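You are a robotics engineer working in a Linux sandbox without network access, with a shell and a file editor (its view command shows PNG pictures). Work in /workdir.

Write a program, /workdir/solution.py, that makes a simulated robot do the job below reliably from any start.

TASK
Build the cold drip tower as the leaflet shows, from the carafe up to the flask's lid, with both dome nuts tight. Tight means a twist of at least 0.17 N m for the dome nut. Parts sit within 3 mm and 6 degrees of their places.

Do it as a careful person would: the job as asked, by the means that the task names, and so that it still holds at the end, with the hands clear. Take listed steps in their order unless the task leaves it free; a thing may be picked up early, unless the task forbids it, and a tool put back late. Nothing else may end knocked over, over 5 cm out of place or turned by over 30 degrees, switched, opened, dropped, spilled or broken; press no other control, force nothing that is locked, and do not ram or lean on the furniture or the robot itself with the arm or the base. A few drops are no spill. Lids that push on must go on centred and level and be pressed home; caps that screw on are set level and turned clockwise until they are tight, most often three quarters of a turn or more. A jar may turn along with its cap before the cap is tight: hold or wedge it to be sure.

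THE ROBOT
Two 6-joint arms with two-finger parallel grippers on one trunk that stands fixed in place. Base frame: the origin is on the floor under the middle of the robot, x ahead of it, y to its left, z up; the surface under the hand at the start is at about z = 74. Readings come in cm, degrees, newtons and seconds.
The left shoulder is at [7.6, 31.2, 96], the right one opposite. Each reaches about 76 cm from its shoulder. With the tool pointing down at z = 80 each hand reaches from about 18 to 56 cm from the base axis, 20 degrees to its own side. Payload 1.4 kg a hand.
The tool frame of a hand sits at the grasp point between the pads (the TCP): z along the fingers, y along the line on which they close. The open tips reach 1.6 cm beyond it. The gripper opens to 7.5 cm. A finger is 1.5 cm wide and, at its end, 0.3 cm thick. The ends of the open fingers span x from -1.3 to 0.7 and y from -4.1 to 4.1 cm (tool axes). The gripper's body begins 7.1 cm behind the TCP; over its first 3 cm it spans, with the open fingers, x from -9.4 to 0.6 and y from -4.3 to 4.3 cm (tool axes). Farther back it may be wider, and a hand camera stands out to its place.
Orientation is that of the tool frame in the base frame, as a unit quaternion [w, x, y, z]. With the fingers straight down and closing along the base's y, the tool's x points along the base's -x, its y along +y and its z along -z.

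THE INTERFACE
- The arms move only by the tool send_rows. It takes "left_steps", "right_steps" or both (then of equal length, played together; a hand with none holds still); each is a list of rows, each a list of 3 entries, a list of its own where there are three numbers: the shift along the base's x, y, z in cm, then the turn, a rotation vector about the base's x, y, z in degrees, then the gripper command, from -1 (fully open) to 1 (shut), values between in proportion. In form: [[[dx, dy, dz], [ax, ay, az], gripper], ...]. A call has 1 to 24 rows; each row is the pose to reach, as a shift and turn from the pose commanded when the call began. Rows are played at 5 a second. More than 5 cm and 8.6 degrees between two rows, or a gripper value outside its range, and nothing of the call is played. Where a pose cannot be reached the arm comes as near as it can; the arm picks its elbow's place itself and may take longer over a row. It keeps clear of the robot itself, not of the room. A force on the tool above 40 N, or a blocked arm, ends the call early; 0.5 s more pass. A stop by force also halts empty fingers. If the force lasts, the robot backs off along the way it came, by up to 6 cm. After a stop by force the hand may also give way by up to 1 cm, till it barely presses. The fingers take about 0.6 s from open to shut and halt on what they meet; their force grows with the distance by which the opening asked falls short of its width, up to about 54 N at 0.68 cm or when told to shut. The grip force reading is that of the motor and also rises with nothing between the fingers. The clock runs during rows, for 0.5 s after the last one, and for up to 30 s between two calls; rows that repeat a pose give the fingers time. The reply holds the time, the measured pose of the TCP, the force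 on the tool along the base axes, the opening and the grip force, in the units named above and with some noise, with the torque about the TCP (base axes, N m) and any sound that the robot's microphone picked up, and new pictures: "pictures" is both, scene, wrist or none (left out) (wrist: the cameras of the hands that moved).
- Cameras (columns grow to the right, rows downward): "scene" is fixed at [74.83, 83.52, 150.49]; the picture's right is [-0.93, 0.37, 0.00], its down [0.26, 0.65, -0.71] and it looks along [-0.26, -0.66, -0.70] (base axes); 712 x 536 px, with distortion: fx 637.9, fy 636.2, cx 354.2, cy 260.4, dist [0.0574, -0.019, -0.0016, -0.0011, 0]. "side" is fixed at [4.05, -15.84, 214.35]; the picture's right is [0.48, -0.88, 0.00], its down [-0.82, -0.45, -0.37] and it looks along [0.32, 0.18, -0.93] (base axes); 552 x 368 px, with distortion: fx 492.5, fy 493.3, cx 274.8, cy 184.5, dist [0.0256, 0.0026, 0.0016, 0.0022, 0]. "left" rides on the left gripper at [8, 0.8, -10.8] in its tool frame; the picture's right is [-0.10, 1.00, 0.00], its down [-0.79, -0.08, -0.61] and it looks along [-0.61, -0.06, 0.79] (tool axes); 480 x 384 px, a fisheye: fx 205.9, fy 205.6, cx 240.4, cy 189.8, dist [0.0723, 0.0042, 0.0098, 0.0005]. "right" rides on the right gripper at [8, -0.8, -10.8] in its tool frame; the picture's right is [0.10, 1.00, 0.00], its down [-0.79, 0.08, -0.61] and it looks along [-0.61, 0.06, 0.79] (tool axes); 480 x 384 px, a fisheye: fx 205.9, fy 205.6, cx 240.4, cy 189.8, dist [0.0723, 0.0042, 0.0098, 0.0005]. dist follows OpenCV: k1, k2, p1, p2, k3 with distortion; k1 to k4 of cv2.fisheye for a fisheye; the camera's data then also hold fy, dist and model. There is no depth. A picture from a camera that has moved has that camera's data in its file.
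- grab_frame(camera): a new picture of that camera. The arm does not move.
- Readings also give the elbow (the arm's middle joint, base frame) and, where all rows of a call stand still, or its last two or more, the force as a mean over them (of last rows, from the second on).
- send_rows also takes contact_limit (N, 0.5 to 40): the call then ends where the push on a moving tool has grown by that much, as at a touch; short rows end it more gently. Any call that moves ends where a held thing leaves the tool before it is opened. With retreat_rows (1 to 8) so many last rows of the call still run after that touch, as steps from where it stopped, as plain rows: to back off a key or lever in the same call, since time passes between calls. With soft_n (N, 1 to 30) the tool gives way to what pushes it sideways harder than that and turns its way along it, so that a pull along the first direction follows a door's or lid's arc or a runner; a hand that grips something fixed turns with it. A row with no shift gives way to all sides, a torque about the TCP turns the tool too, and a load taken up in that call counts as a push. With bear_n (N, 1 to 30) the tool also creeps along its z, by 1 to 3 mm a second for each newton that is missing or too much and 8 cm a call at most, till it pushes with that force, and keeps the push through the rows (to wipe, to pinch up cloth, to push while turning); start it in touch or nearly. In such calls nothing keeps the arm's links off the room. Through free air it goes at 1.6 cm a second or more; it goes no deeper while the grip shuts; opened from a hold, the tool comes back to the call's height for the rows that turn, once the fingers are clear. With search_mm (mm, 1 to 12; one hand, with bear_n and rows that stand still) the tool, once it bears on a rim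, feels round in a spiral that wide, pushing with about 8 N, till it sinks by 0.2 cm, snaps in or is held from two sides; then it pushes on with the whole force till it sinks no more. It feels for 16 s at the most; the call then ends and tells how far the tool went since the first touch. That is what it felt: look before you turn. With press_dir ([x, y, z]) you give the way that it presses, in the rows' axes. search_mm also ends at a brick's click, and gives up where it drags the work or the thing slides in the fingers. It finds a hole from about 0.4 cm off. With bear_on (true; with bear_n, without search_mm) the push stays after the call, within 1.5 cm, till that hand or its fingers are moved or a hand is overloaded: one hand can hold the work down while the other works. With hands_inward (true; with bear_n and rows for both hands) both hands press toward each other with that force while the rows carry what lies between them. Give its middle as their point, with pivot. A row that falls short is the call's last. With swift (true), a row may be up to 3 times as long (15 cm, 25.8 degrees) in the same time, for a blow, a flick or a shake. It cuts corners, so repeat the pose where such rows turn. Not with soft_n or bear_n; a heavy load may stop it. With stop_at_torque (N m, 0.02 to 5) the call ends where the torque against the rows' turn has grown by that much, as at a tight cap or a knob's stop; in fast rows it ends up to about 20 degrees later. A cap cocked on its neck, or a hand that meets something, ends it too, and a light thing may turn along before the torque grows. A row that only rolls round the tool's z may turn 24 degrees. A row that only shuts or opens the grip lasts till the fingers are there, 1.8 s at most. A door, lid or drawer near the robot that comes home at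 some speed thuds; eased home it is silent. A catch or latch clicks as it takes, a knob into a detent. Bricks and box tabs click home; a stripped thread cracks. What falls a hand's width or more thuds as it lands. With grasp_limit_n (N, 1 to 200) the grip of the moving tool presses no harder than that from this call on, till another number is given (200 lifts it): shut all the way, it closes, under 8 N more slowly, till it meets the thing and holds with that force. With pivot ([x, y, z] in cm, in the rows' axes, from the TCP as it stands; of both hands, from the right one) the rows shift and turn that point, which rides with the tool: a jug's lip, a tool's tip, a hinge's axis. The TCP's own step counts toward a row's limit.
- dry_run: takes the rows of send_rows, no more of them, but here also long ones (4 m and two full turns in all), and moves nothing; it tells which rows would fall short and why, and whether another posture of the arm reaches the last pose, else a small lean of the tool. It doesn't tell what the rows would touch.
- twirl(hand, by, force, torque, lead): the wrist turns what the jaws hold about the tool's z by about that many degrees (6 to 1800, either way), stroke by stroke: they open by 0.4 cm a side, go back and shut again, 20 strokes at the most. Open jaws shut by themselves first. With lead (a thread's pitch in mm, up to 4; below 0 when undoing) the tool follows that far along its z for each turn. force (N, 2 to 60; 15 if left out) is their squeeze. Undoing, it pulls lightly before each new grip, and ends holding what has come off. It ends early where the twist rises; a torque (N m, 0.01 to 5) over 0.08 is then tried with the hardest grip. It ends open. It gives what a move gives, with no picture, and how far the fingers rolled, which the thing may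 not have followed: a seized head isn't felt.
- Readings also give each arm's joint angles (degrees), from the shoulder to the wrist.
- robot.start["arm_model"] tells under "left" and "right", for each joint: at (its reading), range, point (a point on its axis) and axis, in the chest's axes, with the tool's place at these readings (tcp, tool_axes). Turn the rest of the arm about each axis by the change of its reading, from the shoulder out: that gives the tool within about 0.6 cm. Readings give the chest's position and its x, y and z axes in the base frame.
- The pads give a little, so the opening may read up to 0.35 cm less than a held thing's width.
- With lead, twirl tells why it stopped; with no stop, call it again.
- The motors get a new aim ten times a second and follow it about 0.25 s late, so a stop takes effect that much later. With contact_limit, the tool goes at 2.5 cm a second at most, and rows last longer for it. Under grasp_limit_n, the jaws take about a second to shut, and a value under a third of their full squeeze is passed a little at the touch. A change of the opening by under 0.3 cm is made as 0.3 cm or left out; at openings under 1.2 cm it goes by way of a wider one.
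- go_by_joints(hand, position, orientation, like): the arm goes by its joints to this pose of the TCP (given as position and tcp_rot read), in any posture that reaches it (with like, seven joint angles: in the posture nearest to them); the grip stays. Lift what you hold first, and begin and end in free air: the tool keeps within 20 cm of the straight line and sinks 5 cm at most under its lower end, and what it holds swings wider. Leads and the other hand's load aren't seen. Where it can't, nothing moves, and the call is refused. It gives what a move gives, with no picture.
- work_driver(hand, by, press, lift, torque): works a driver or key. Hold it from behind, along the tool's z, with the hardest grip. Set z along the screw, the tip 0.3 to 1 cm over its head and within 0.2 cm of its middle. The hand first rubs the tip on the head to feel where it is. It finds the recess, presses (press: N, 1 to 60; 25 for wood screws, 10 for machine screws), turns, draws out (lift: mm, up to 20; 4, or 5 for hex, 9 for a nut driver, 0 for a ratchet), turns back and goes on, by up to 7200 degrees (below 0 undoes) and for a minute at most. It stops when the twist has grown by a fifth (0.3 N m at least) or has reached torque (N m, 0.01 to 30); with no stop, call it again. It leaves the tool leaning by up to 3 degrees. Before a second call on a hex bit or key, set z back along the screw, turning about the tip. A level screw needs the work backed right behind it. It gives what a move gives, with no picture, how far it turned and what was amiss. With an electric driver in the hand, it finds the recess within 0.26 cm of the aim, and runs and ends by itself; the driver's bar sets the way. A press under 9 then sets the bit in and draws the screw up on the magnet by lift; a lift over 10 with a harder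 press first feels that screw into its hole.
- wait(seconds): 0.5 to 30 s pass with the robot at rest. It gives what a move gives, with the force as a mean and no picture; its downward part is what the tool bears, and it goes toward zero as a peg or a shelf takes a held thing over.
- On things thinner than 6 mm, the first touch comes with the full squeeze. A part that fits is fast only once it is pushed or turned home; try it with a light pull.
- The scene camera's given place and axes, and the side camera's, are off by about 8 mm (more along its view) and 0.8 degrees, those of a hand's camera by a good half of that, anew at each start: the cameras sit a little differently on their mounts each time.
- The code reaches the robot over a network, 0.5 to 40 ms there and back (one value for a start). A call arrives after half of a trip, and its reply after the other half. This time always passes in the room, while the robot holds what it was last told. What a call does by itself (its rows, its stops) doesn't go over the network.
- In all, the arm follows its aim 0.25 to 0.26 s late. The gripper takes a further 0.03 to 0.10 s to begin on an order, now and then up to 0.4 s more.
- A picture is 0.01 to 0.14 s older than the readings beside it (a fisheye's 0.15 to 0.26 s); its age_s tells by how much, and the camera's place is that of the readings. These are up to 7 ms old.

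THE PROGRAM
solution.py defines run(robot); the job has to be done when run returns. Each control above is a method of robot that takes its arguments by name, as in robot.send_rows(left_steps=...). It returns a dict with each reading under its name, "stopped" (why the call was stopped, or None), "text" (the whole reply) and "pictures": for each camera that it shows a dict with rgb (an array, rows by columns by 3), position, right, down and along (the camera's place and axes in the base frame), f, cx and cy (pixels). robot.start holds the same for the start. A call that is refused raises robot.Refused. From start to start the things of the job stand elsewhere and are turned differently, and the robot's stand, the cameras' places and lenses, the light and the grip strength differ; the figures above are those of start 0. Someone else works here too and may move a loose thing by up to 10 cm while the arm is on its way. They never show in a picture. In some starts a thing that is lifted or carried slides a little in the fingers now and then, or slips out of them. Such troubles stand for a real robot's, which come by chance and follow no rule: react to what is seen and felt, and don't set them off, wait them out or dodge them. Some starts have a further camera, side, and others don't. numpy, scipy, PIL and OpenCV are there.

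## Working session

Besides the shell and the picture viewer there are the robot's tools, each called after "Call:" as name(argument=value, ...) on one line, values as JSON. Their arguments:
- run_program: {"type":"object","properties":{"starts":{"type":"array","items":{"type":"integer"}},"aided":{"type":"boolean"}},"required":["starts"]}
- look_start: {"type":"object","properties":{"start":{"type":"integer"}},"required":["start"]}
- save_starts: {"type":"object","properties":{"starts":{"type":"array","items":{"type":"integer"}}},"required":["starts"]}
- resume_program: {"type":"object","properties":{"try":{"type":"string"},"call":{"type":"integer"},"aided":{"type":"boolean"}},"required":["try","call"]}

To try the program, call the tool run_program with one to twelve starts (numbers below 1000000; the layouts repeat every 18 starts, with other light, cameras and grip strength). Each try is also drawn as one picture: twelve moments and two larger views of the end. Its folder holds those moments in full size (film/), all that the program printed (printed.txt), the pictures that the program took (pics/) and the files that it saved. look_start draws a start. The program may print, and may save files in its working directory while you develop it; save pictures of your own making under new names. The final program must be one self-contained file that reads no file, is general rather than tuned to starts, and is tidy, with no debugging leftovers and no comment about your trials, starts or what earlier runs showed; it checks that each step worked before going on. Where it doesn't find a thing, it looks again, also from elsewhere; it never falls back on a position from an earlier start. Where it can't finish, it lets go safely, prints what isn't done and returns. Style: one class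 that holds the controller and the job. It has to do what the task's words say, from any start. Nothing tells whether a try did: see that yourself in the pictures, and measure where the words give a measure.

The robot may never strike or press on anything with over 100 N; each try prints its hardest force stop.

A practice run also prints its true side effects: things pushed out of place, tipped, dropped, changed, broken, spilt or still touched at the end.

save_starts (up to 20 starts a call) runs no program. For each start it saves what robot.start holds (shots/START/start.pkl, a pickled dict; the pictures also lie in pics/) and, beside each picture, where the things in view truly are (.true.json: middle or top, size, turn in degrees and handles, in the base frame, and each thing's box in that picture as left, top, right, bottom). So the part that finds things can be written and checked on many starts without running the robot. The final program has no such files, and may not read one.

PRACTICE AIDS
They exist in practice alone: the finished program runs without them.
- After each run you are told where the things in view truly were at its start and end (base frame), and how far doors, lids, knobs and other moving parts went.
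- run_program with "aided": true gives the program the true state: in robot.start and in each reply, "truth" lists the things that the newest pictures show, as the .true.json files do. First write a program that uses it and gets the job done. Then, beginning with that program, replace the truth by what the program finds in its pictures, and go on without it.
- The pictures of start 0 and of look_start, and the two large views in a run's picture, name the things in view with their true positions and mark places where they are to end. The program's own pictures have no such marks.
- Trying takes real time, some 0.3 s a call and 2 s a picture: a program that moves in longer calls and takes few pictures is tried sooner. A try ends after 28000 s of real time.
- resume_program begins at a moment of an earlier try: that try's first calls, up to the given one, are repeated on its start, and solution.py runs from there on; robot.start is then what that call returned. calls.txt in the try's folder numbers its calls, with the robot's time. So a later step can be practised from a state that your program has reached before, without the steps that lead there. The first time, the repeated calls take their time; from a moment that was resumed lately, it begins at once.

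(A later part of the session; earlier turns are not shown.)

View /workdir/v/scenes0.png

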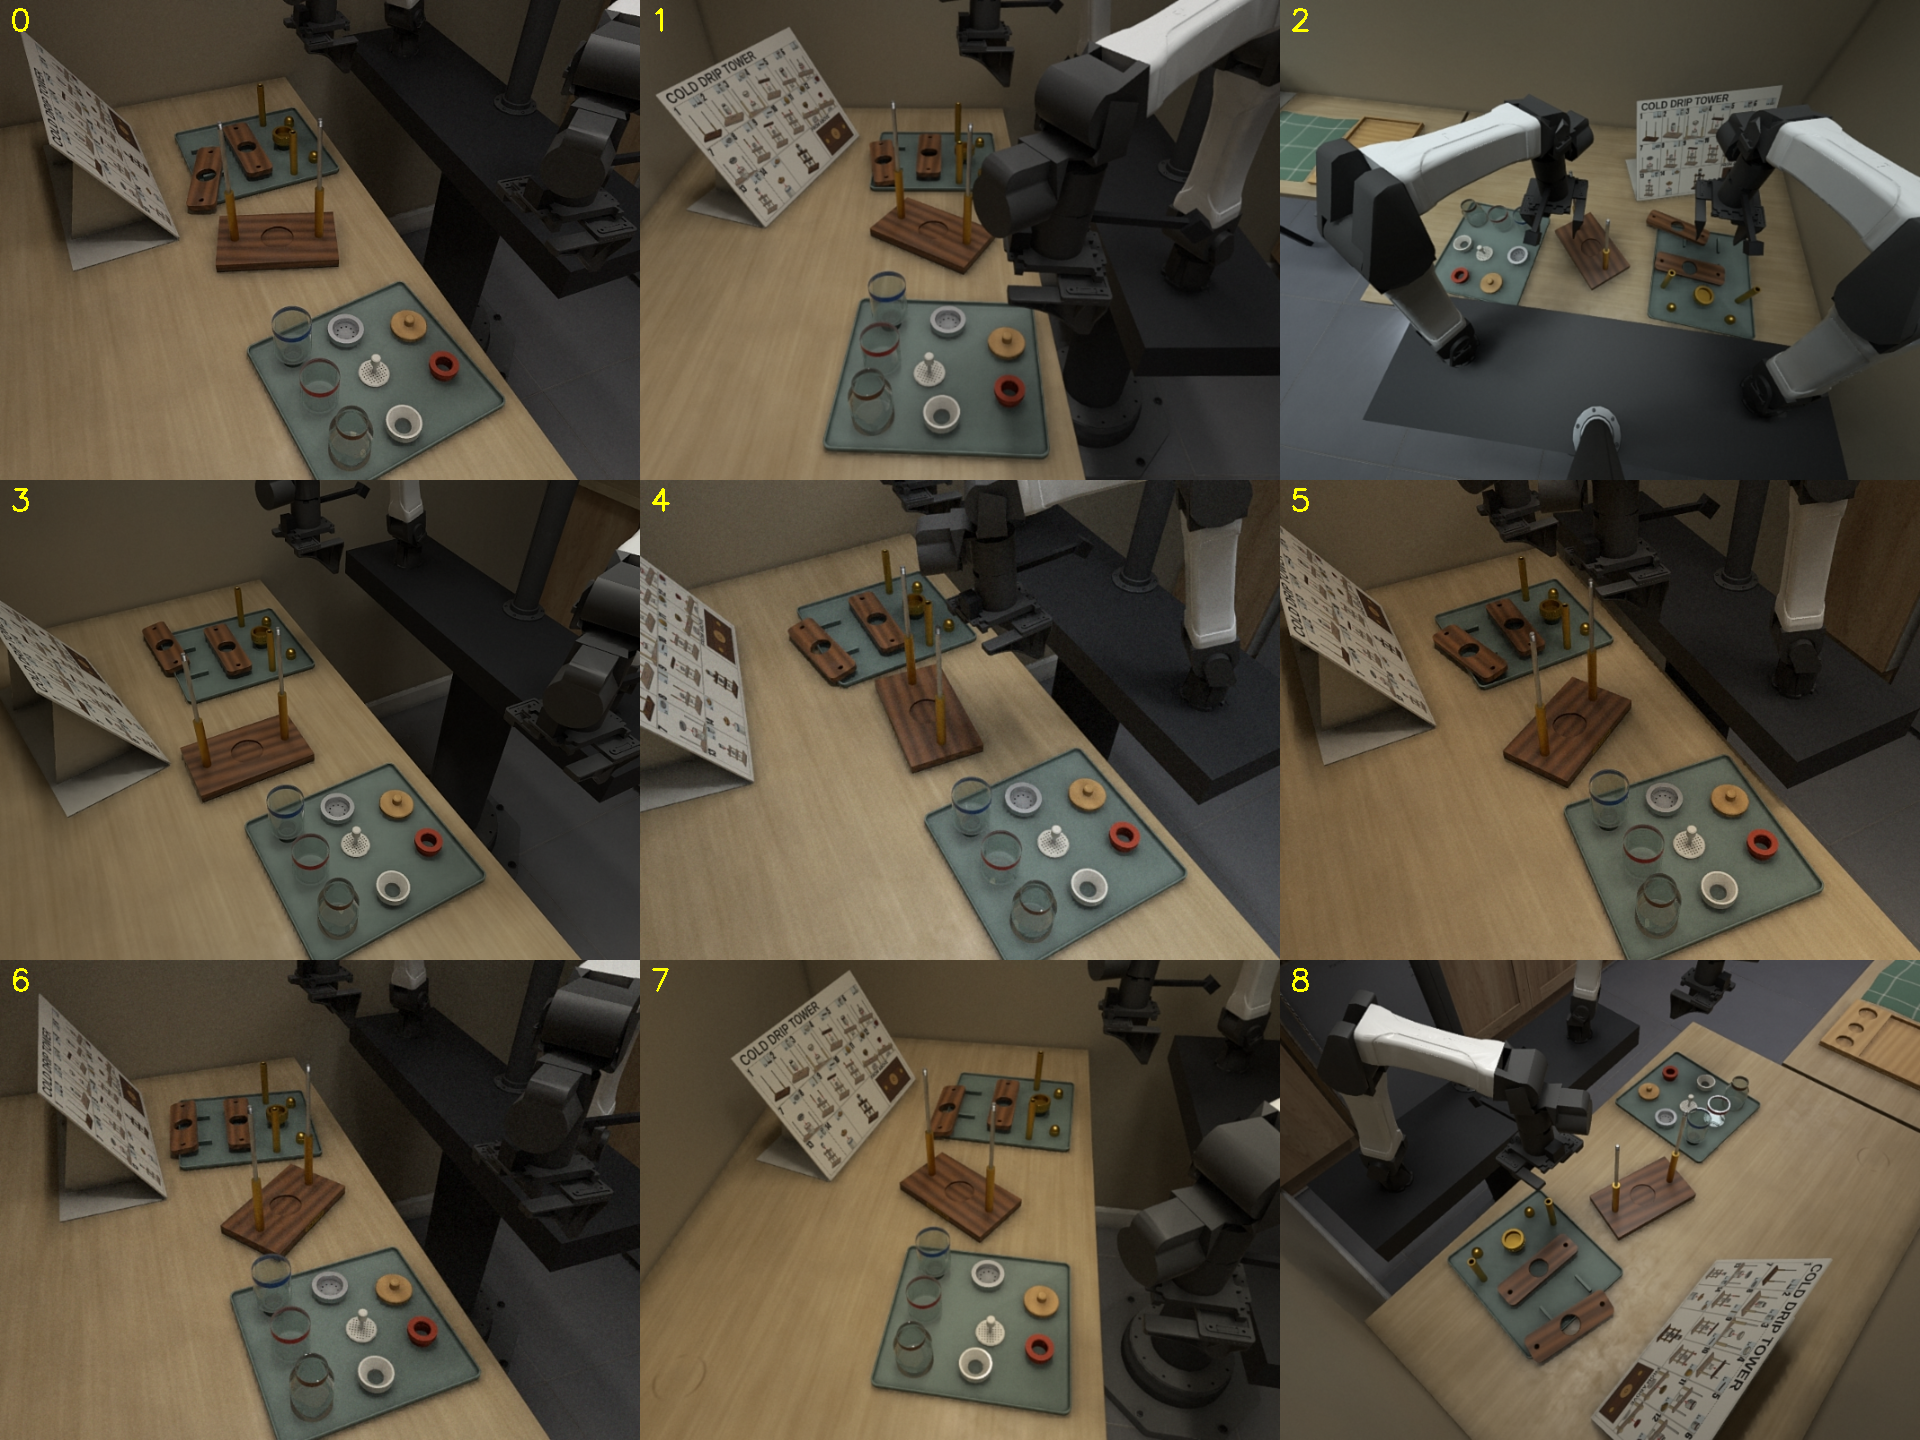

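View /workdir/v/scenes1.png

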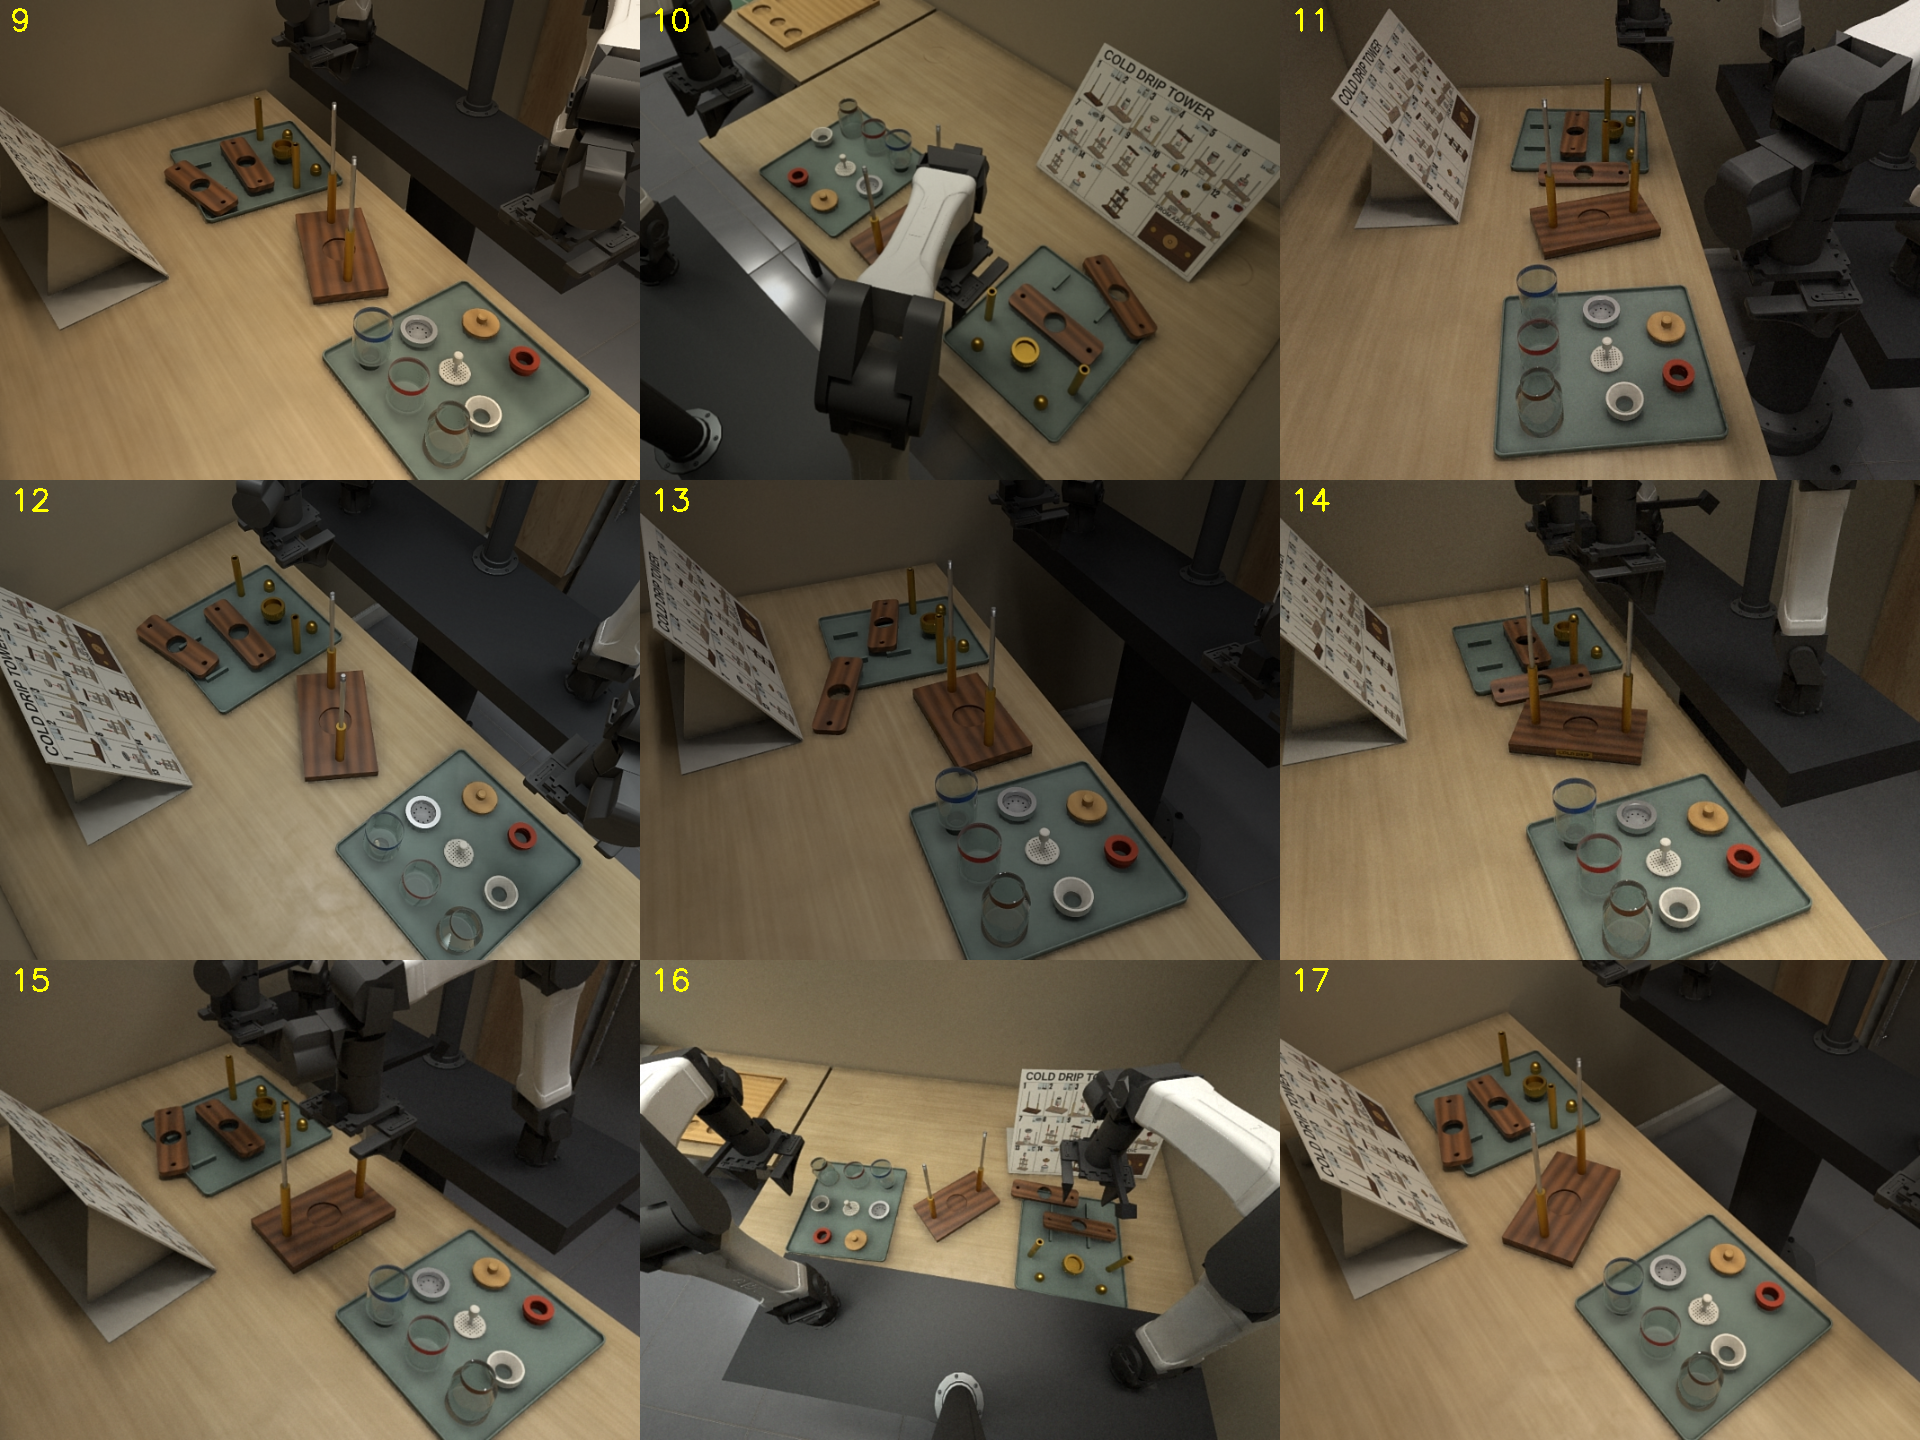

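```bash
cd /workdir; python3 -c "
import json,collections
T=collections.defaultdict(list)
for s in range(18):
    best={}
    for c in ['scene','side','left','right']:
        d=json.load(open(f'shots/{s}/pics/000_{c}.true.json'))
        for t in d['things']:
            best[(t['name'],tuple(t['centre']))]=t
    for (n,c),t in best.items(): T[n].append((s,c,t['yaw'],t['tilt'],t['size'],t['foot_top_z']))
for n,l in T.items():
    print(n)
    if n in('drip tower base','tower shelf','spacer tube','dome nut','drip valve'):
        for e in l: print('   ',*e)
    else:
        print('   ',[e[1][:2] for e in l], set(tuple(e[4]) for e in l))
"
```

```text
drip tower base
    0 (52.6, 10.1, 87.8) -18.0 0 [22.0, 13.0, 27.6] [74.0, 101.6]
    1 (44.9, 5.9, 87.8) -33.0 0 [22.0, 13.0, 27.6] [74.0, 101.6]
    2 (38.2, 8.0, 87.8) -140.0 0 [22.0, 13.0, 27.6] [74.0, 101.6]
    3 (62.8, 3.7, 87.8) 0.0 0 [22.0, 13.0, 27.6] [74.0, 101.6]
    4 (43.0, 4.6, 87.8) 84.0 0 [22.0, 13.0, 27.6] [74.0, 101.6]
    5 (38.7, 12.9, 87.8) -148.0 0 [22.0, 13.0, 27.6] [74.0, 101.6]
    6 (50.1, 11.4, 87.8) -142.0 0 [22.0, 13.0, 27.6] [74.0, 101.6]
    7 (62.3, 8.3, 87.8) 147.0 0 [22.0, 13.0, 27.6] [74.0, 101.6]
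    8 (46.7, 6.1, 87.8) -109.0 0 [22.0, 13.0, 27.6] [74.0, 101.6]
    9 (38.5, 12.9, 87.8) -113.0 0 [22.0, 13.0, 27.6] [74.0, 101.6]
    10 (46.7, 10.6, 87.8) 175.0 0 [22.0, 13.0, 27.6] [74.0, 101.6]
    11 (49.3, 2.0, 87.8) 13.0 0 [22.0, 13.0, 27.6] [74.0, 101.6]
    12 (39.5, 4.7, 87.8) -124.0 0 [22.0, 13.0, 27.6] [74.0, 101.6]
    13 (50.9, 12.1, 87.8) 92.0 0 [22.0, 13.0, 27.6] [74.0, 101.6]
    14 (35.1, 12.2, 87.8) 151.0 0 [22.0, 13.0, 27.6] [74.0, 101.6]
    15 (36.7, 11.9, 87.8) 177.0 0 [22.0, 13.0, 27.6] [74.0, 101.6]
    16 (39.9, 7.9, 87.8) 133.0 0 [22.0, 13.0, 27.6] [74.0, 101.6]
    17 (58.4, -4.0, 87.8) 32.0 0 [22.0, 13.0, 27.6] [74.0, 101.6]
small carafe
    [(56.6, 52.0), (52.7, 45.9), (43.7, 44.9), (62.7, 40.1), (46.5, 45.6), (43.2, 50.1), (57.6, 49.7), (63.8, 44.7), (47.5, 45.4), (47.4, 52.1), (58.0, 44.0), (58.5, 41.9), (48.8, 44.7), (61.8, 49.7), (43.0, 52.1), (43.3, 50.0), (42.9, 48.2), (61.9, 34.7)] {(5.8, 5.8, 8.6)}
drip collar
    [(48.2, 51.8), (43.2, 46.5), (34.2, 45.8), (53.2, 39.8), (37.0, 45.5), (33.8, 51.0), (48.1, 49.3), (54.3, 44.7), (38.0, 46.1), (40.0, 51.4), (50.8, 46.4), (47.4, 40.9), (39.3, 44.7), (52.3, 49.9), (35.5, 51.0), (35.8, 50.1), (33.4, 46.6), (54.7, 33.3)] {(5.0, 5.0, 2.2)}
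tower shelf
    0 (60.3, -12.4, 76.1) 69.0 4 [19.0, 5.8, 1.2] [75.0, 77.1]
    0 (49.7, -18.9, 76.2) -89.0 0 [19.0, 5.8, 1.2] [75.6, 76.8]
    1 (57.0, -20.7, 76.1) -80.0 5 [19.0, 5.8, 1.2] [75.3, 77.0]
    1 (46.1, -24.1, 76.2) -91.0 0 [19.0, 5.8, 1.2] [75.6, 76.8]
    2 (48.9, -17.4, 76.1) -111.0 9 [19.0, 5.8, 1.2] [74.6, 77.5]
    2 (35.4, -20.7, 76.2) 82.0 0 [19.0, 5.8, 1.2] [75.6, 76.8]
    3 (67.8, -36.5, 76.0) 93.0 9 [19.0, 5.8, 1.2] [74.9, 77.1]
    3 (55.2, -29.1, 76.2) -90.0 0 [19.0, 5.8, 1.2] [75.6, 76.8]
    4 (54.3, -20.3, 75.9) 100.0 9 [19.0, 5.8, 1.2] [74.7, 77.2]
    4 (41.3, -23.1, 76.2) -89.0 0 [19.0, 5.8, 1.2] [75.6, 76.8]
    5 (48.0, -14.7, 76.1) -73.0 6 [19.0, 5.8, 1.2] [75.1, 77.2]
    5 (36.8, -18.6, 76.2) -87.0 0 [19.0, 5.8, 1.2] [75.6, 76.8]
    6 (64.1, -21.1, 76.1) -98.0 9 [19.0, 5.8, 1.2] [75.1, 77.1]
    6 (52.2, -18.9, 76.2) -98.0 0 [19.0, 5.8, 1.2] [75.6, 76.8]
    7 (69.4, -19.0, 75.9) -92.0 9 [19.0, 5.8, 1.2] [74.9, 77.0]
    7 (56.1, -23.0, 76.2) -92.0 0 [19.0, 5.8, 1.2] [75.6, 76.8]
    8 (54.0, -27.9, 75.8) 74.0 16 [19.0, 5.8, 1.2] [74.0, 77.6]
    8 (40.7, -23.4, 76.2) -96.0 0 [19.0, 5.8, 1.2] [75.6, 76.8]
    9 (52.3, -17.4, 76.1) 102.0 5 [19.0, 5.8, 1.2] [75.1, 77.1]
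    9 (40.6, -19.8, 76.2) -96.0 0 [19.0, 5.8, 1.2] [75.6, 76.8]
    10 (65.3, -28.5, 75.8) 65.0 11 [19.0, 5.8, 1.2] [74.0, 77.6]
    10 (51.5, -23.8, 76.2) -90.0 0 [19.0, 5.8, 1.2] [75.6, 76.8]
    11 (50.5, -14.0, 75.4) 176.0 14 [19.0, 5.8, 1.2] [74.0, 76.7]
    11 (51.7, -29.9, 76.2) -96.0 0 [19.0, 5.8, 1.2] [75.6, 76.8]
    12 (52.9, -29.0, 76.0) -77.0 4 [19.0, 5.8, 1.2] [75.1, 77.0]
    12 (41.5, -23.8, 76.2) -90.0 0 [19.0, 5.8, 1.2] [75.6, 76.8]
    13 (70.3, -3.1, 75.7) 64.0 6 [19.0, 5.8, 1.2] [74.0, 77.3]
    13 (56.2, -22.4, 76.1) -109.0 3 [19.0, 5.8, 1.2] [75.3, 76.9]
    14 (37.5, -3.6, 75.4) 0.0 16 [19.0, 5.8, 1.2] [74.0, 76.8]
    14 (36.5, -18.8, 76.2) -90.0 0 [19.0, 5.8, 1.2] [75.6, 76.8]
    15 (47.3, -22.7, 76.1) -116.0 5 [19.0, 5.8, 1.2] [74.9, 77.3]
    15 (36.3, -19.0, 76.2) -91.0 0 [19.0, 5.8, 1.2] [75.6, 76.8]
    16 (47.1, -17.1, 76.1) 85.0 2 [19.0, 5.8, 1.2] [75.2, 77.1]
    16 (38.1, -26.5, 76.0) 87.0 19 [19.0, 5.8, 1.2] [74.4, 77.7]
    17 (65.7, -32.2, 76.2) -111.0 0 [19.0, 5.8, 1.2] [75.6, 76.8]
    17 (55.0, -33.2, 76.2) -93.0 0 [19.0, 5.8, 1.2] [75.6, 76.8]
spacer tube
    0 (42.2, -9.0, 79.6) -89.0 0 [1.6, 1.5, 10.5] [74.4, 84.9]
    0 (42.7, -29.0, 79.6) -89.0 0 [1.6, 1.5, 10.5] [74.4, 84.9]
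    1 (39.0, -14.0, 79.6) -91.0 0 [1.6, 1.5, 10.5] [74.4, 84.9]
    1 (38.8, -34.0, 79.6) -91.0 0 [1.6, 1.5, 10.5] [74.4, 84.9]
    2 (29.6, -13.9, 79.6) -94.0 0 [1.6, 1.5, 10.5] [74.4, 84.9]
    2 (28.3, -33.8, 79.6) -94.0 0 [1.6, 1.5, 10.5] [74.4, 84.9]
    3 (48.0, -19.1, 79.6) -90.0 0 [1.6, 1.5, 10.5] [74.4, 84.9]
    3 (48.0, -39.1, 79.6) -90.0 0 [1.6, 1.5, 10.5] [74.4, 84.9]
    4 (33.9, -13.3, 79.6) -89.0 0 [1.6, 1.5, 10.5] [74.4, 84.9]
    4 (34.3, -33.3, 79.6) -89.0 0 [1.6, 1.5, 10.5] [74.4, 84.9]
    5 (29.1, -9.0, 79.6) -87.0 0 [1.6, 1.5, 10.5] [74.4, 84.9]
    5 (30.1, -28.9, 79.6) -87.0 0 [1.6, 1.5, 10.5] [74.4, 84.9]
    6 (46.4, -8.0, 79.6) -98.0 0 [1.6, 1.5, 10.5] [74.4, 84.9]
    6 (43.6, -27.8, 79.6) -98.0 0 [1.6, 1.5, 10.5] [74.4, 84.9]
    7 (49.3, -12.7, 79.6) -92.0 0 [1.6, 1.5, 10.5] [74.4, 84.9]
    7 (48.5, -32.7, 79.6) -92.0 0 [1.6, 1.5, 10.5] [74.4, 84.9]
    8 (34.6, -12.7, 79.6) -96.0 0 [1.6, 1.5, 10.5] [74.4, 84.9]
    8 (32.4, -32.5, 79.6) -96.0 0 [1.6, 1.5, 10.5] [74.4, 84.9]
    9 (34.5, -9.1, 79.6) -96.0 0 [1.6, 1.5, 10.5] [74.4, 84.9]
    9 (32.4, -29.0, 79.6) -96.0 0 [1.6, 1.5, 10.5] [74.4, 84.9]
    10 (44.3, -13.8, 79.6) -90.0 0 [1.6, 1.5, 10.5] [74.4, 84.9]
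    10 (44.3, -33.8, 79.6) -90.0 0 [1.6, 1.5, 10.5] [74.4, 84.9]
    11 (45.5, -19.2, 79.6) -96.0 0 [1.6, 1.5, 10.5] [74.4, 84.9]
    11 (43.5, -39.1, 79.6) -96.0 0 [1.6, 1.5, 10.5] [74.4, 84.9]
    12 (34.3, -13.8, 79.6) -90.0 0 [1.6, 1.5, 10.5] [74.4, 84.9]
    12 (34.3, -33.8, 79.6) -90.0 0 [1.6, 1.5, 10.5] [74.4, 84.9]
    13 (49.1, -7.3, 79.6) -93.0 0 [1.6, 1.5, 10.5] [74.4, 84.9]
    13 (48.2, -27.3, 79.6) -93.0 0 [1.6, 1.5, 10.5] [74.4, 84.9]
    14 (29.3, -8.8, 79.6) -90.0 0 [1.6, 1.5, 10.5] [74.4, 84.9]
    14 (29.3, -28.8, 79.6) -90.0 0 [1.6, 1.5, 10.5] [74.4, 84.9]
    15 (29.3, -8.8, 79.6) -91.0 0 [1.6, 1.5, 10.5] [74.4, 84.9]
    15 (28.9, -28.8, 79.6) -91.0 0 [1.6, 1.5, 10.5] [74.4, 84.9]
    16 (28.2, -14.1, 79.6) -92.0 0 [1.6, 1.5, 10.5] [74.4, 84.9]
    16 (27.6, -34.0, 79.6) -92.0 0 [1.6, 1.5, 10.5] [74.4, 84.9]
    17 (48.3, -22.9, 79.6) -93.0 0 [1.6, 1.5, 10.5] [74.4, 84.9]
    17 (47.4, -42.9, 79.6) -93.0 0 [1.6, 1.5, 10.5] [74.4, 84.9]
grounds beaker
    [(57.6, 43.6), (52.1, 37.4), (43.0, 36.5), (62.9, 31.6), (46.7, 37.1), (41.1, 42.5), (57.9, 41.2), (63.8, 36.2), (46.8, 36.9), (47.4, 43.6), (58.2, 35.5), (58.7, 33.4), (48.8, 36.2), (61.6, 41.2), (43.3, 43.6), (42.9, 41.5), (43.3, 38.6), (62.1, 26.2)] {(5.6, 5.6, 7.2)}
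stem filter
    [(48.2, 42.4), (45.0, 39.1), (32.3, 39.0), (54.1, 30.1), (37.2, 37.0), (33.0, 42.6), (46.8, 41.0), (52.7, 38.4), (38.9, 36.8), (37.9, 43.6), (48.7, 35.3), (49.2, 33.2), (39.3, 36.2), (52.1, 41.4), (33.9, 43.1), (33.4, 42.0), (33.8, 38.1), (52.6, 26.0)] {(4.8, 4.8, 4.7)}
spreader dish
    [(49.2, 34.0), (42.1, 29.5), (32.8, 28.8), (53.6, 22.8), (37.3, 28.5), (32.2, 34.1), (48.8, 32.3), (54.3, 27.7), (36.7, 29.2), (38.0, 35.1), (48.9, 26.8), (49.4, 24.7), (39.3, 27.7), (51.9, 32.9), (34.2, 34.7), (32.9, 33.5), (34.3, 29.6), (52.7, 17.5)] {(5.8, 5.8, 1.7)}
drip valve
    0 (41.0, -19.1, 76.4) -89.0 0 [5.0, 5.0, 4.0] [74.4, 78.4]
    1 (37.4, -24.0, 76.4) -91.0 0 [5.0, 5.0, 4.0] [74.4, 78.4]
    2 (27.5, -23.7, 76.4) -94.0 0 [5.0, 5.0, 4.0] [74.4, 78.4]
    3 (46.5, -29.1, 76.4) -90.0 0 [5.0, 5.0, 4.0] [74.4, 78.4]
    4 (32.6, -23.3, 76.4) -89.0 0 [5.0, 5.0, 4.0] [74.4, 78.4]
    5 (28.1, -19.0, 76.4) -87.0 0 [5.0, 5.0, 4.0] [74.4, 78.4]
    6 (43.5, -17.7, 76.4) -98.0 0 [5.0, 5.0, 4.0] [74.4, 78.4]
    7 (47.4, -22.6, 76.4) -92.0 0 [5.0, 5.0, 4.0] [74.4, 78.4]
    8 (32.0, -22.4, 76.4) -96.0 0 [5.0, 5.0, 4.0] [74.4, 78.4]
    9 (32.0, -18.9, 76.4) -96.0 0 [5.0, 5.0, 4.0] [74.4, 78.4]
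    10 (42.8, -23.8, 76.4) -90.0 0 [5.0, 5.0, 4.0] [74.4, 78.4]
    11 (43.0, -29.0, 76.4) -96.0 0 [5.0, 5.0, 4.0] [74.4, 78.4]
    12 (32.8, -23.8, 76.4) -90.0 0 [5.0, 5.0, 4.0] [74.4, 78.4]
    13 (47.1, -17.2, 76.4) -93.0 0 [5.0, 5.0, 4.0] [74.4, 78.4]
    14 (27.8, -18.8, 76.4) -90.0 0 [5.0, 5.0, 4.0] [74.4, 78.4]
    15 (27.6, -18.8, 76.4) -91.0 0 [5.0, 5.0, 4.0] [74.4, 78.4]
    16 (26.4, -24.0, 76.4) -92.0 0 [5.0, 5.0, 4.0] [74.4, 78.4]
    17 (46.4, -32.8, 76.4) -93.0 0 [5.0, 5.0, 4.0] [74.4, 78.4]
flask seal
    [(38.2, 45.8), (33.5, 43.1), (24.4, 42.6), (43.8, 35.6), (27.6, 41.3), (23.9, 47.9), (38.8, 44.9), (44.8, 40.7), (28.2, 42.9), (28.4, 48.0), (39.1, 39.6), (39.6, 37.5), (29.8, 40.7), (42.7, 46.1), (24.2, 47.2), (24.1, 47.0), (24.1, 42.2), (43.0, 30.4)] {(4.4, 4.4, 2.3)}
water flask
    [(58.6, 35.1), (51.6, 29.0), (42.2, 28.0), (63.1, 23.1), (46.8, 28.6), (41.6, 33.2), (58.3, 32.7), (63.8, 27.7), (46.2, 28.5), (47.5, 35.1), (58.4, 27.0), (58.9, 24.9), (48.8, 27.7), (61.4, 32.7), (43.7, 35.1), (42.4, 33.0), (43.7, 30.1), (62.2, 17.7)] {(5.8, 5.8, 9.5)}
flask lid
    [(39.3, 36.8), (32.9, 34.1), (23.6, 33.6), (44.0, 26.6), (27.7, 32.3), (23.1, 39.0), (39.1, 35.9), (44.8, 31.7), (27.6, 33.9), (28.5, 39.0), (39.3, 30.6), (39.8, 28.5), (29.8, 31.7), (42.5, 37.1), (24.6, 38.2), (23.6, 38.0), (24.6, 33.2), (43.1, 21.4)] {(5.9, 5.9, 3.1)}
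dome nut
    0 (36.6, -11.7, 75.6) 91.0 0 [2.4, 2.4, 2.4] [74.4, 76.8]
    0 (37.0, -26.7, 75.6) 91.0 0 [2.4, 2.4, 2.4] [74.4, 76.8]
    1 (33.3, -16.4, 75.6) 89.0 0 [2.4, 2.4, 2.4] [74.4, 76.8]
    1 (33.2, -31.4, 75.6) 89.0 0 [2.4, 2.4, 2.4] [74.4, 76.8]
    2 (23.8, -16.0, 75.6) 86.0 0 [2.4, 2.4, 2.4] [74.4, 76.8]
    2 (22.8, -31.0, 75.6) 86.0 0 [2.4, 2.4, 2.4] [74.4, 76.8]
    3 (42.3, -21.6, 75.6) 90.0 0 [2.4, 2.4, 2.4] [74.4, 76.8]
    3 (42.3, -36.6, 75.6) 90.0 0 [2.4, 2.4, 2.4] [74.4, 76.8]
    4 (28.2, -15.9, 75.6) 91.0 0 [2.4, 2.4, 2.4] [74.4, 76.8]
    4 (28.6, -30.9, 75.6) 91.0 0 [2.4, 2.4, 2.4] [74.4, 76.8]
    5 (23.5, -11.7, 75.6) 93.0 0 [2.4, 2.4, 2.4] [74.4, 76.8]
    5 (24.3, -26.7, 75.6) 93.0 0 [2.4, 2.4, 2.4] [74.4, 76.8]
    6 (40.4, -9.7, 75.6) 82.0 0 [2.4, 2.4, 2.4] [74.4, 76.8]
    6 (38.3, -24.5, 75.6) 82.0 0 [2.4, 2.4, 2.4] [74.4, 76.8]
    7 (43.5, -15.0, 75.6) 88.0 0 [2.4, 2.4, 2.4] [74.4, 76.8]
    7 (42.9, -30.0, 75.6) 88.0 0 [2.4, 2.4, 2.4] [74.4, 76.8]
    8 (28.7, -14.5, 75.6) 84.0 0 [2.4, 2.4, 2.4] [74.4, 76.8]
    8 (27.0, -29.4, 75.6) 84.0 0 [2.4, 2.4, 2.4] [74.4, 76.8]
    9 (28.6, -11.0, 75.6) 84.0 0 [2.4, 2.4, 2.4] [74.4, 76.8]
    9 (27.0, -25.9, 75.6) 84.0 0 [2.4, 2.4, 2.4] [74.4, 76.8]
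    10 (38.6, -16.3, 75.6) 90.0 0 [2.4, 2.4, 2.4] [74.4, 76.8]
    10 (38.6, -31.3, 75.6) 90.0 0 [2.4, 2.4, 2.4] [74.4, 76.8]
    11 (39.6, -21.2, 75.6) 84.0 0 [2.4, 2.4, 2.4] [74.4, 76.8]
    11 (38.1, -36.1, 75.6) 84.0 0 [2.4, 2.4, 2.4] [74.4, 76.8]
    12 (28.6, -16.3, 75.6) 90.0 0 [2.4, 2.4, 2.4] [74.4, 76.8]
    12 (28.6, -31.3, 75.6) 90.0 0 [2.4, 2.4, 2.4] [74.4, 76.8]
    13 (43.3, -9.6, 75.6) 87.0 0 [2.4, 2.4, 2.4] [74.4, 76.8]
    13 (42.6, -24.5, 75.6) 87.0 0 [2.4, 2.4, 2.4] [74.4, 76.8]
    14 (23.6, -11.3, 75.6) 90.0 0 [2.4, 2.4, 2.4] [74.4, 76.8]
    14 (23.6, -26.3, 75.6) 90.0 0 [2.4, 2.4, 2.4] [74.4, 76.8]
    15 (23.6, -11.2, 75.6) 89.0 0 [2.4, 2.4, 2.4] [74.4, 76.8]
    15 (23.3, -26.2, 75.6) 89.0 0 [2.4, 2.4, 2.4] [74.4, 76.8]
    16 (22.4, -16.4, 75.6) 88.0 0 [2.4, 2.4, 2.4] [74.4, 76.8]
    16 (22.0, -31.4, 75.6) 88.0 0 [2.4, 2.4, 2.4] [74.4, 76.8]
    17 (42.5, -25.2, 75.6) 87.0 0 [2.4, 2.4, 2.4] [74.4, 76.8]
    17 (41.8, -40.2, 75.6) 87.0 0 [2.4, 2.4, 2.4] [74.4, 76.8]
```

```bash
cd /workdir; python3 -c "
import cv2
im=cv2.imread('shots/10/pics/000_scene.png')
c=im[30:330,430:712]
c=cv2.resize(c,None,fx=5,fy=5,interpolation=cv2.INTER_CUBIC)
c=cv2.convertScaleAbs(c,alpha=1.6)
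cv2.imwrite('v/leaf10.png',c)
"
```

```text
(no output)
```

View /workdir/v/leaf10.png

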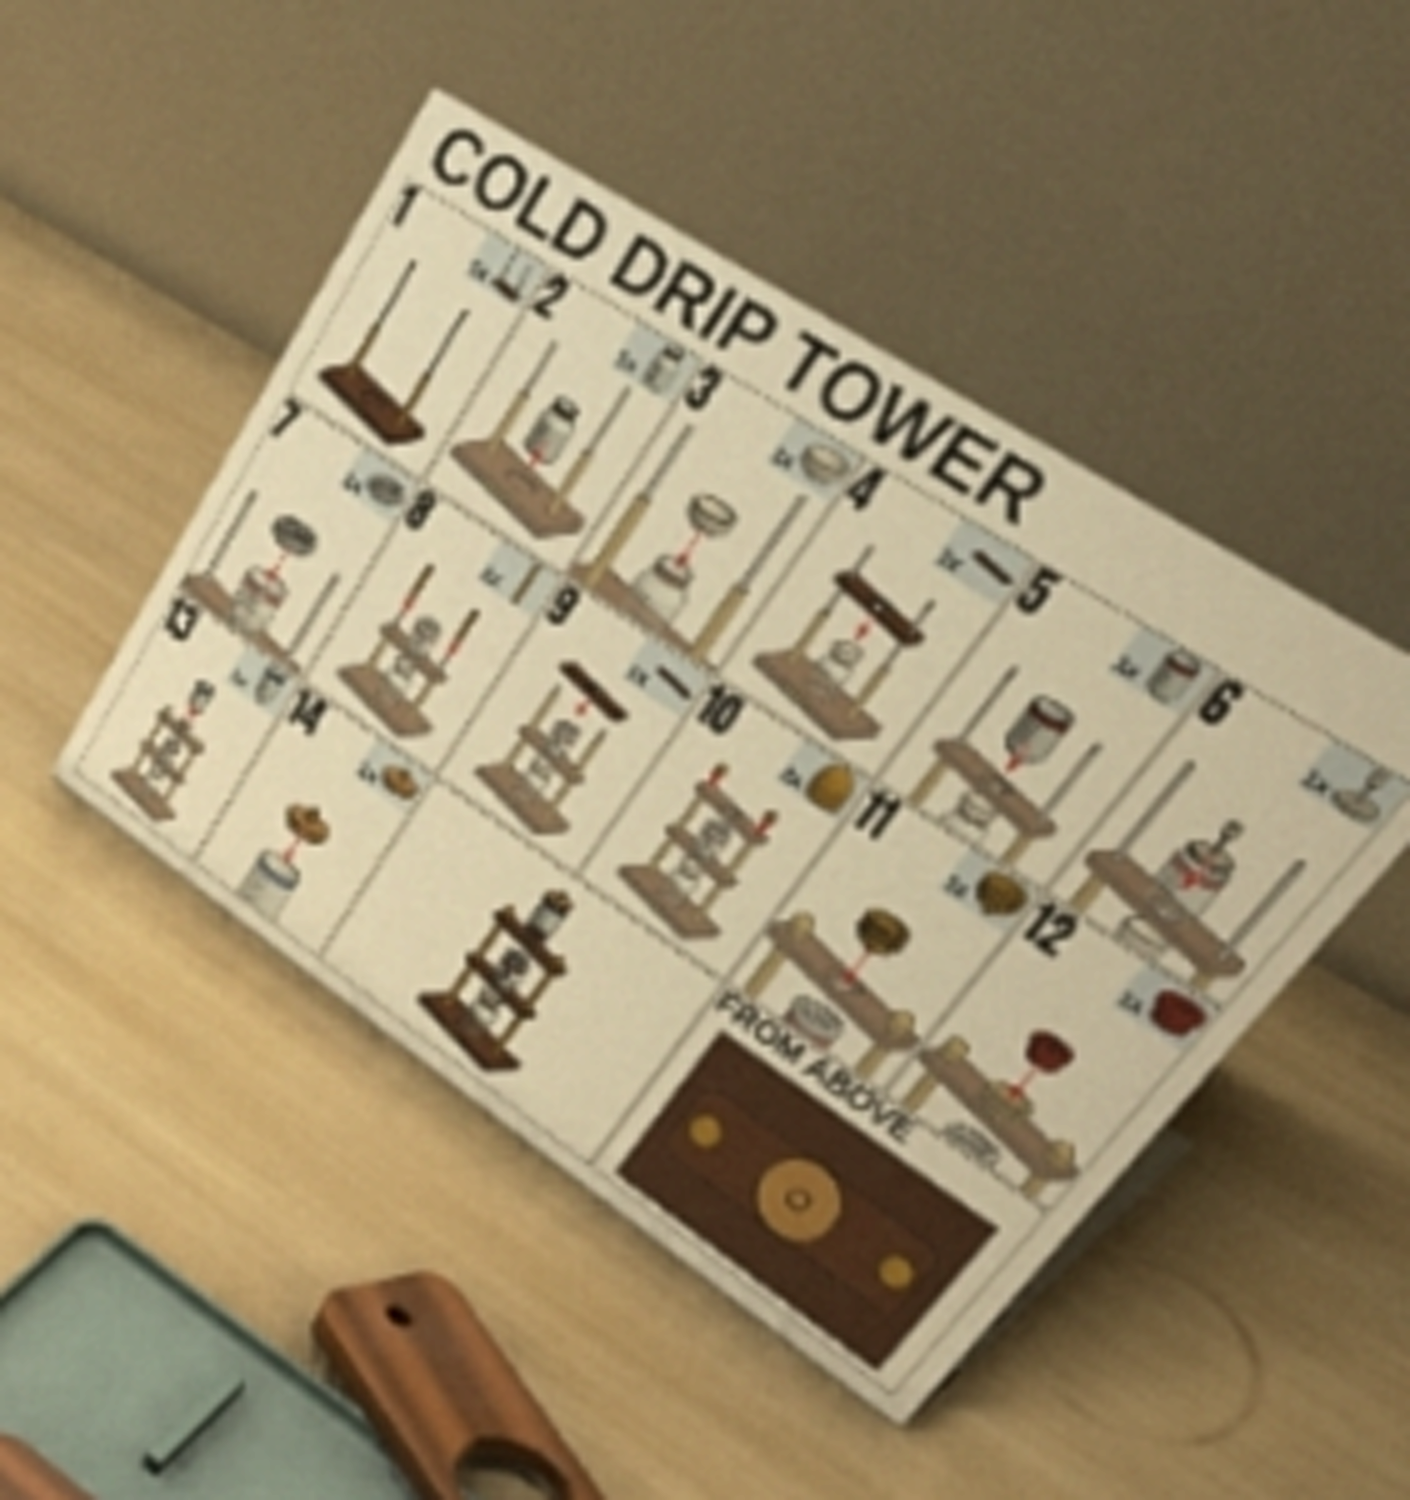

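```bash
cd /workdir; mkdir -p dev; cat > solution.py <<'EOF'
import time, os, sys, pickle
import numpy as np

def run(robot):
    print(os.getcwd(), sys.version, os.cpu_count())
    print([a for a in dir(robot) if not a.startswith('_')])
    print('workdir visible', os.path.exists('/workdir/dev'), os.listdir('.'))
    s = robot.start
    print(s.keys())
    print(s.get('truth'))
    t=time.time()
    r = robot.send_rows(left_steps=[[[2*(i+1),0,0],[0,0,0],-1] for i in range(4)])
    print('wall', time.time()-t); print(r['text']); print(r.keys())
    t=time.time()
    r = robot.send_rows(left_steps=[[[0,0,0],[0,0,0],-1] for i in range(24)])
    print('wall', time.time()-t); print(r['text'])
    t=time.time()
    r = robot.grab_frame(camera='left')
    print('wall', time.time()-t); print(r['text']); print(r.keys()); print(len(r.get('truth',[])))
    t=time.time()
    r = robot.grab_frame(camera='scene')
    print('wall', time.time()-t); print(r['text'])
    t=time.time()
    r = robot.dry_run(left_steps=[[[40,0,0],[0,0,0],-1]])
    print('wall', time.time()-t); print(r)
    t=time.time()
    r = robot.wait(seconds=0.5)
    print('wall', time.time()-t); print(r['text'])
    t=time.time()
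    a=np.random.rand(500,500)
    for i in range(20): a@a
    print('matmul', time.time()-t)
EOF
```

```text
(no output)
```

Call:
run_program(starts=[0], aided=true)

```text
start 0: the program ran to its end; ended at 8 s after 6 calls; force stops 0; side effects: none; picture: runs/002_start0/film.png
truly, at the start (base frame, cm): drip tower base middle [52.6, 10.1, 87.8], turned -18.0 degrees; small carafe middle [56.6, 52.0, 78.7], turned -83.0 degrees; drip collar middle [48.2, 51.8, 75.5], turned 81.0 degrees; tower shelf middle [60.3, -12.4, 76.1], turned 69.0 degrees; tower shelf middle [49.7, -18.9, 76.2], turned -89.0 degrees; spacer tube middle [42.2, -9.0, 79.6], turned -89.0 degrees; spacer tube middle [42.7, -29.0, 79.6], turned -89.0 degrees; grounds beaker middle [57.6, 43.6, 78.0], turned -83.0 degrees; stem filter middle [48.2, 42.4, 76.7], turned -83.0 degrees; spreader dish middle [49.2, 34.0, 75.2], turned -83.0 degrees; drip valve middle [41.0, -19.1, 76.4], turned -89.0 degrees; flask seal middle [38.2, 45.8, 75.5], turned -83.0 degrees; water flask middle [58.6, 35.1, 79.1], turned -83.0 degrees; flask lid middle [39.3, 36.8, 75.9], turned -83.0 degrees; dome nut middle [36.6, -11.7, 75.6], turned 91.0 degrees; dome nut middle [37.0, -26.7, 75.6], turned 91.0 degrees
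truly, at the end (base frame, cm): drip tower base middle [52.6, 10.1, 87.8], turned -18.0 degrees; small carafe middle [56.6, 52.0, 78.7], turned -83.0 degrees; drip collar middle [48.2, 51.8, 75.5], turned 81.0 degrees; tower shelf middle [60.3, -12.4, 76.1], turned 69.0 degrees; tower shelf middle [49.7, -18.9, 76.2], turned -89.0 degrees; spacer tube middle [42.2, -9.0, 79.6], turned -89.0 degrees; spacer tube middle [42.7, -29.0, 79.6], turned -89.0 degrees; grounds beaker middle [57.6, 43.6, 78.0], turned -83.0 degrees; stem filter middle [48.2, 42.4, 76.7], turned -83.0 degrees; spreader dish middle [49.2, 34.0, 75.2], turned -83.0 degrees; drip valve middle [41.0, -19.1, 76.4], turned -89.0 degrees; flask seal middle [38.2, 45.8, 75.5], turned -83.0 degrees; water flask middle [58.6, 35.1, 79.1], turned -83.0 degrees; flask lid middle [39.3, 36.8, 75.9], turned -83.0 degrees; dome nut middle [36.6, -11.7, 75.6], turned 91.0 degrees; dome nut middle [37.0, -26.7, 75.6], turned 91.0 degrees
 'yaw': 69.0, 'tilt': 4, 'foot_top_z': [75.0, 77.1]}, {'name': 'tower shelf', 'centre': [49.7, -18.9, 76.2], 'size': [19.0, 5.8, 1.2], 'yaw': -89.0, 'tilt': 0, 'foot_top_z': [75.6, 76.8]}, {'name': 'spacer tube', 'centre': [42.2, -9.0, 79.6], 'size': [1.6, 1.5, 10.5], 'yaw': -89.0, 'tilt': 0, 'foot_top_z': [74.4, 84.9]}, {'name': 'spacer tube', 'centre': [42.7, -29.0, 79.6], 'size': [1.6, 1.5, 10.5], 'yaw': -89.0, 'tilt': 0, 'foot_top_z': [74.4, 84.9]}, {'name': 'grounds beaker', 'centre': [57.6, 43.6, 78.0], 'size': [5.6, 5.6, 7.2], 'yaw': -83.0, 'tilt': 0, 'foot_top_z': [74.4, 81.6]}, {'name': 'stem filter', 'centre': [48.2, 42.4, 76.7], 'size': [4.8, 4.8, 4.7], 'yaw': -83.0, 'tilt': 0, 'foot_top_z': [74.4, 79.1]}, {'name': 'spreader dish', 'centre': [49.2, 34.0, 75.2], 'size':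 [5.8, 5.8, 1.7], 'yaw': -83.0, 'tilt': 0, 'foot_top_z': [74.4, 76.1]}, {'name': 'drip valve', 'centre': [41.0, -19.1, 76.4], 'size': [5.0, 5.0, 4.0], 'yaw': -89.0, 'tilt': 0, 'foot_top_z': [74.4, 78.4]}, {'name': 'flask seal', 'centre': [38.2, 45.8, 75.5], 'size': [4.4, 4.4, 2.3], 'yaw': -83.0, 'tilt': 0, 'foot_top_z': [74.4, 76.7]}, {'name': 'water flask', 'centre': [58.6, 35.1, 79.1], 'size': [5.8, 5.8, 9.5], 'yaw': -83.0, 'tilt': 0, 'foot_top_z': [74.4, 83.9]}, {'name': 'flask lid', 'centre': [39.3, 36.8, 75.9], 'size': [5.9, 5.9, 3.1], 'yaw': -83.0, 'tilt': 0, 'foot_top_z': [74.4, 77.5]}, {'name': 'dome nut', 'centre': [36.6, -11.7, 75.6], 'size': [2.4, 2.4, 2.4], 'yaw': 91.0, 'tilt': 0, 'foot_top_z': [74.4, 76.8]}, {'name': 'dome nut', 'centre': [37.0, -26.7, 75.6], 'size': [2.4, 2.4, 2.4], 'yaw': 91.0, 'tilt': 0, 'foot_top_z': [74.4, 76.8]}], 'pictures': {}}
wall 0.7925138473510742
time: 7.7
left_position: [33.05, 47.46, 100.18]
left_tcp_rot: [0.003, -0.002, 1.0, 0.009]
left_contact_force: [-1.3, -0.7, -0.1]
left_mean force: [-1.68, -0.66, -1.06]
left_torque: [0.0, -0.04, -0.05]
left_finger_gap: 7.51
left_gripper_force: 0.0
left_joint angles: [-28.7, 19.2, 0.0, 77.1, 83.0, 90.7, -28.5]
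left_elbow: [15.39, 35.11, 120.89]
right_position: [30.56, -13.34, 97.22]
right_tcp_rot: [0.0, -0.001, 1.0, 0.003]
right_contact_force: [0.6, -0.2, -0.1]
right_mean force: [0.16, -0.22, 0.09]
right_torque: [0.0, 0.03, -0.02]
right_finger_gap: 7.51
right_gripper_force: 0.2
right_joint angles: [29.8, 13.4, 0.0, 91.3, 75.1, 89.7, 29.7]
right_elbow: [13.0, -26.01, 121.69]
chest position: [0.01, -0.0, 95.99]
chest axes: [[1.0, 0.0, 0.0], [0.0, 1.0, 0.0], [0.0, 0.0, 1.0]]
matmul 0.08536601066589355
```

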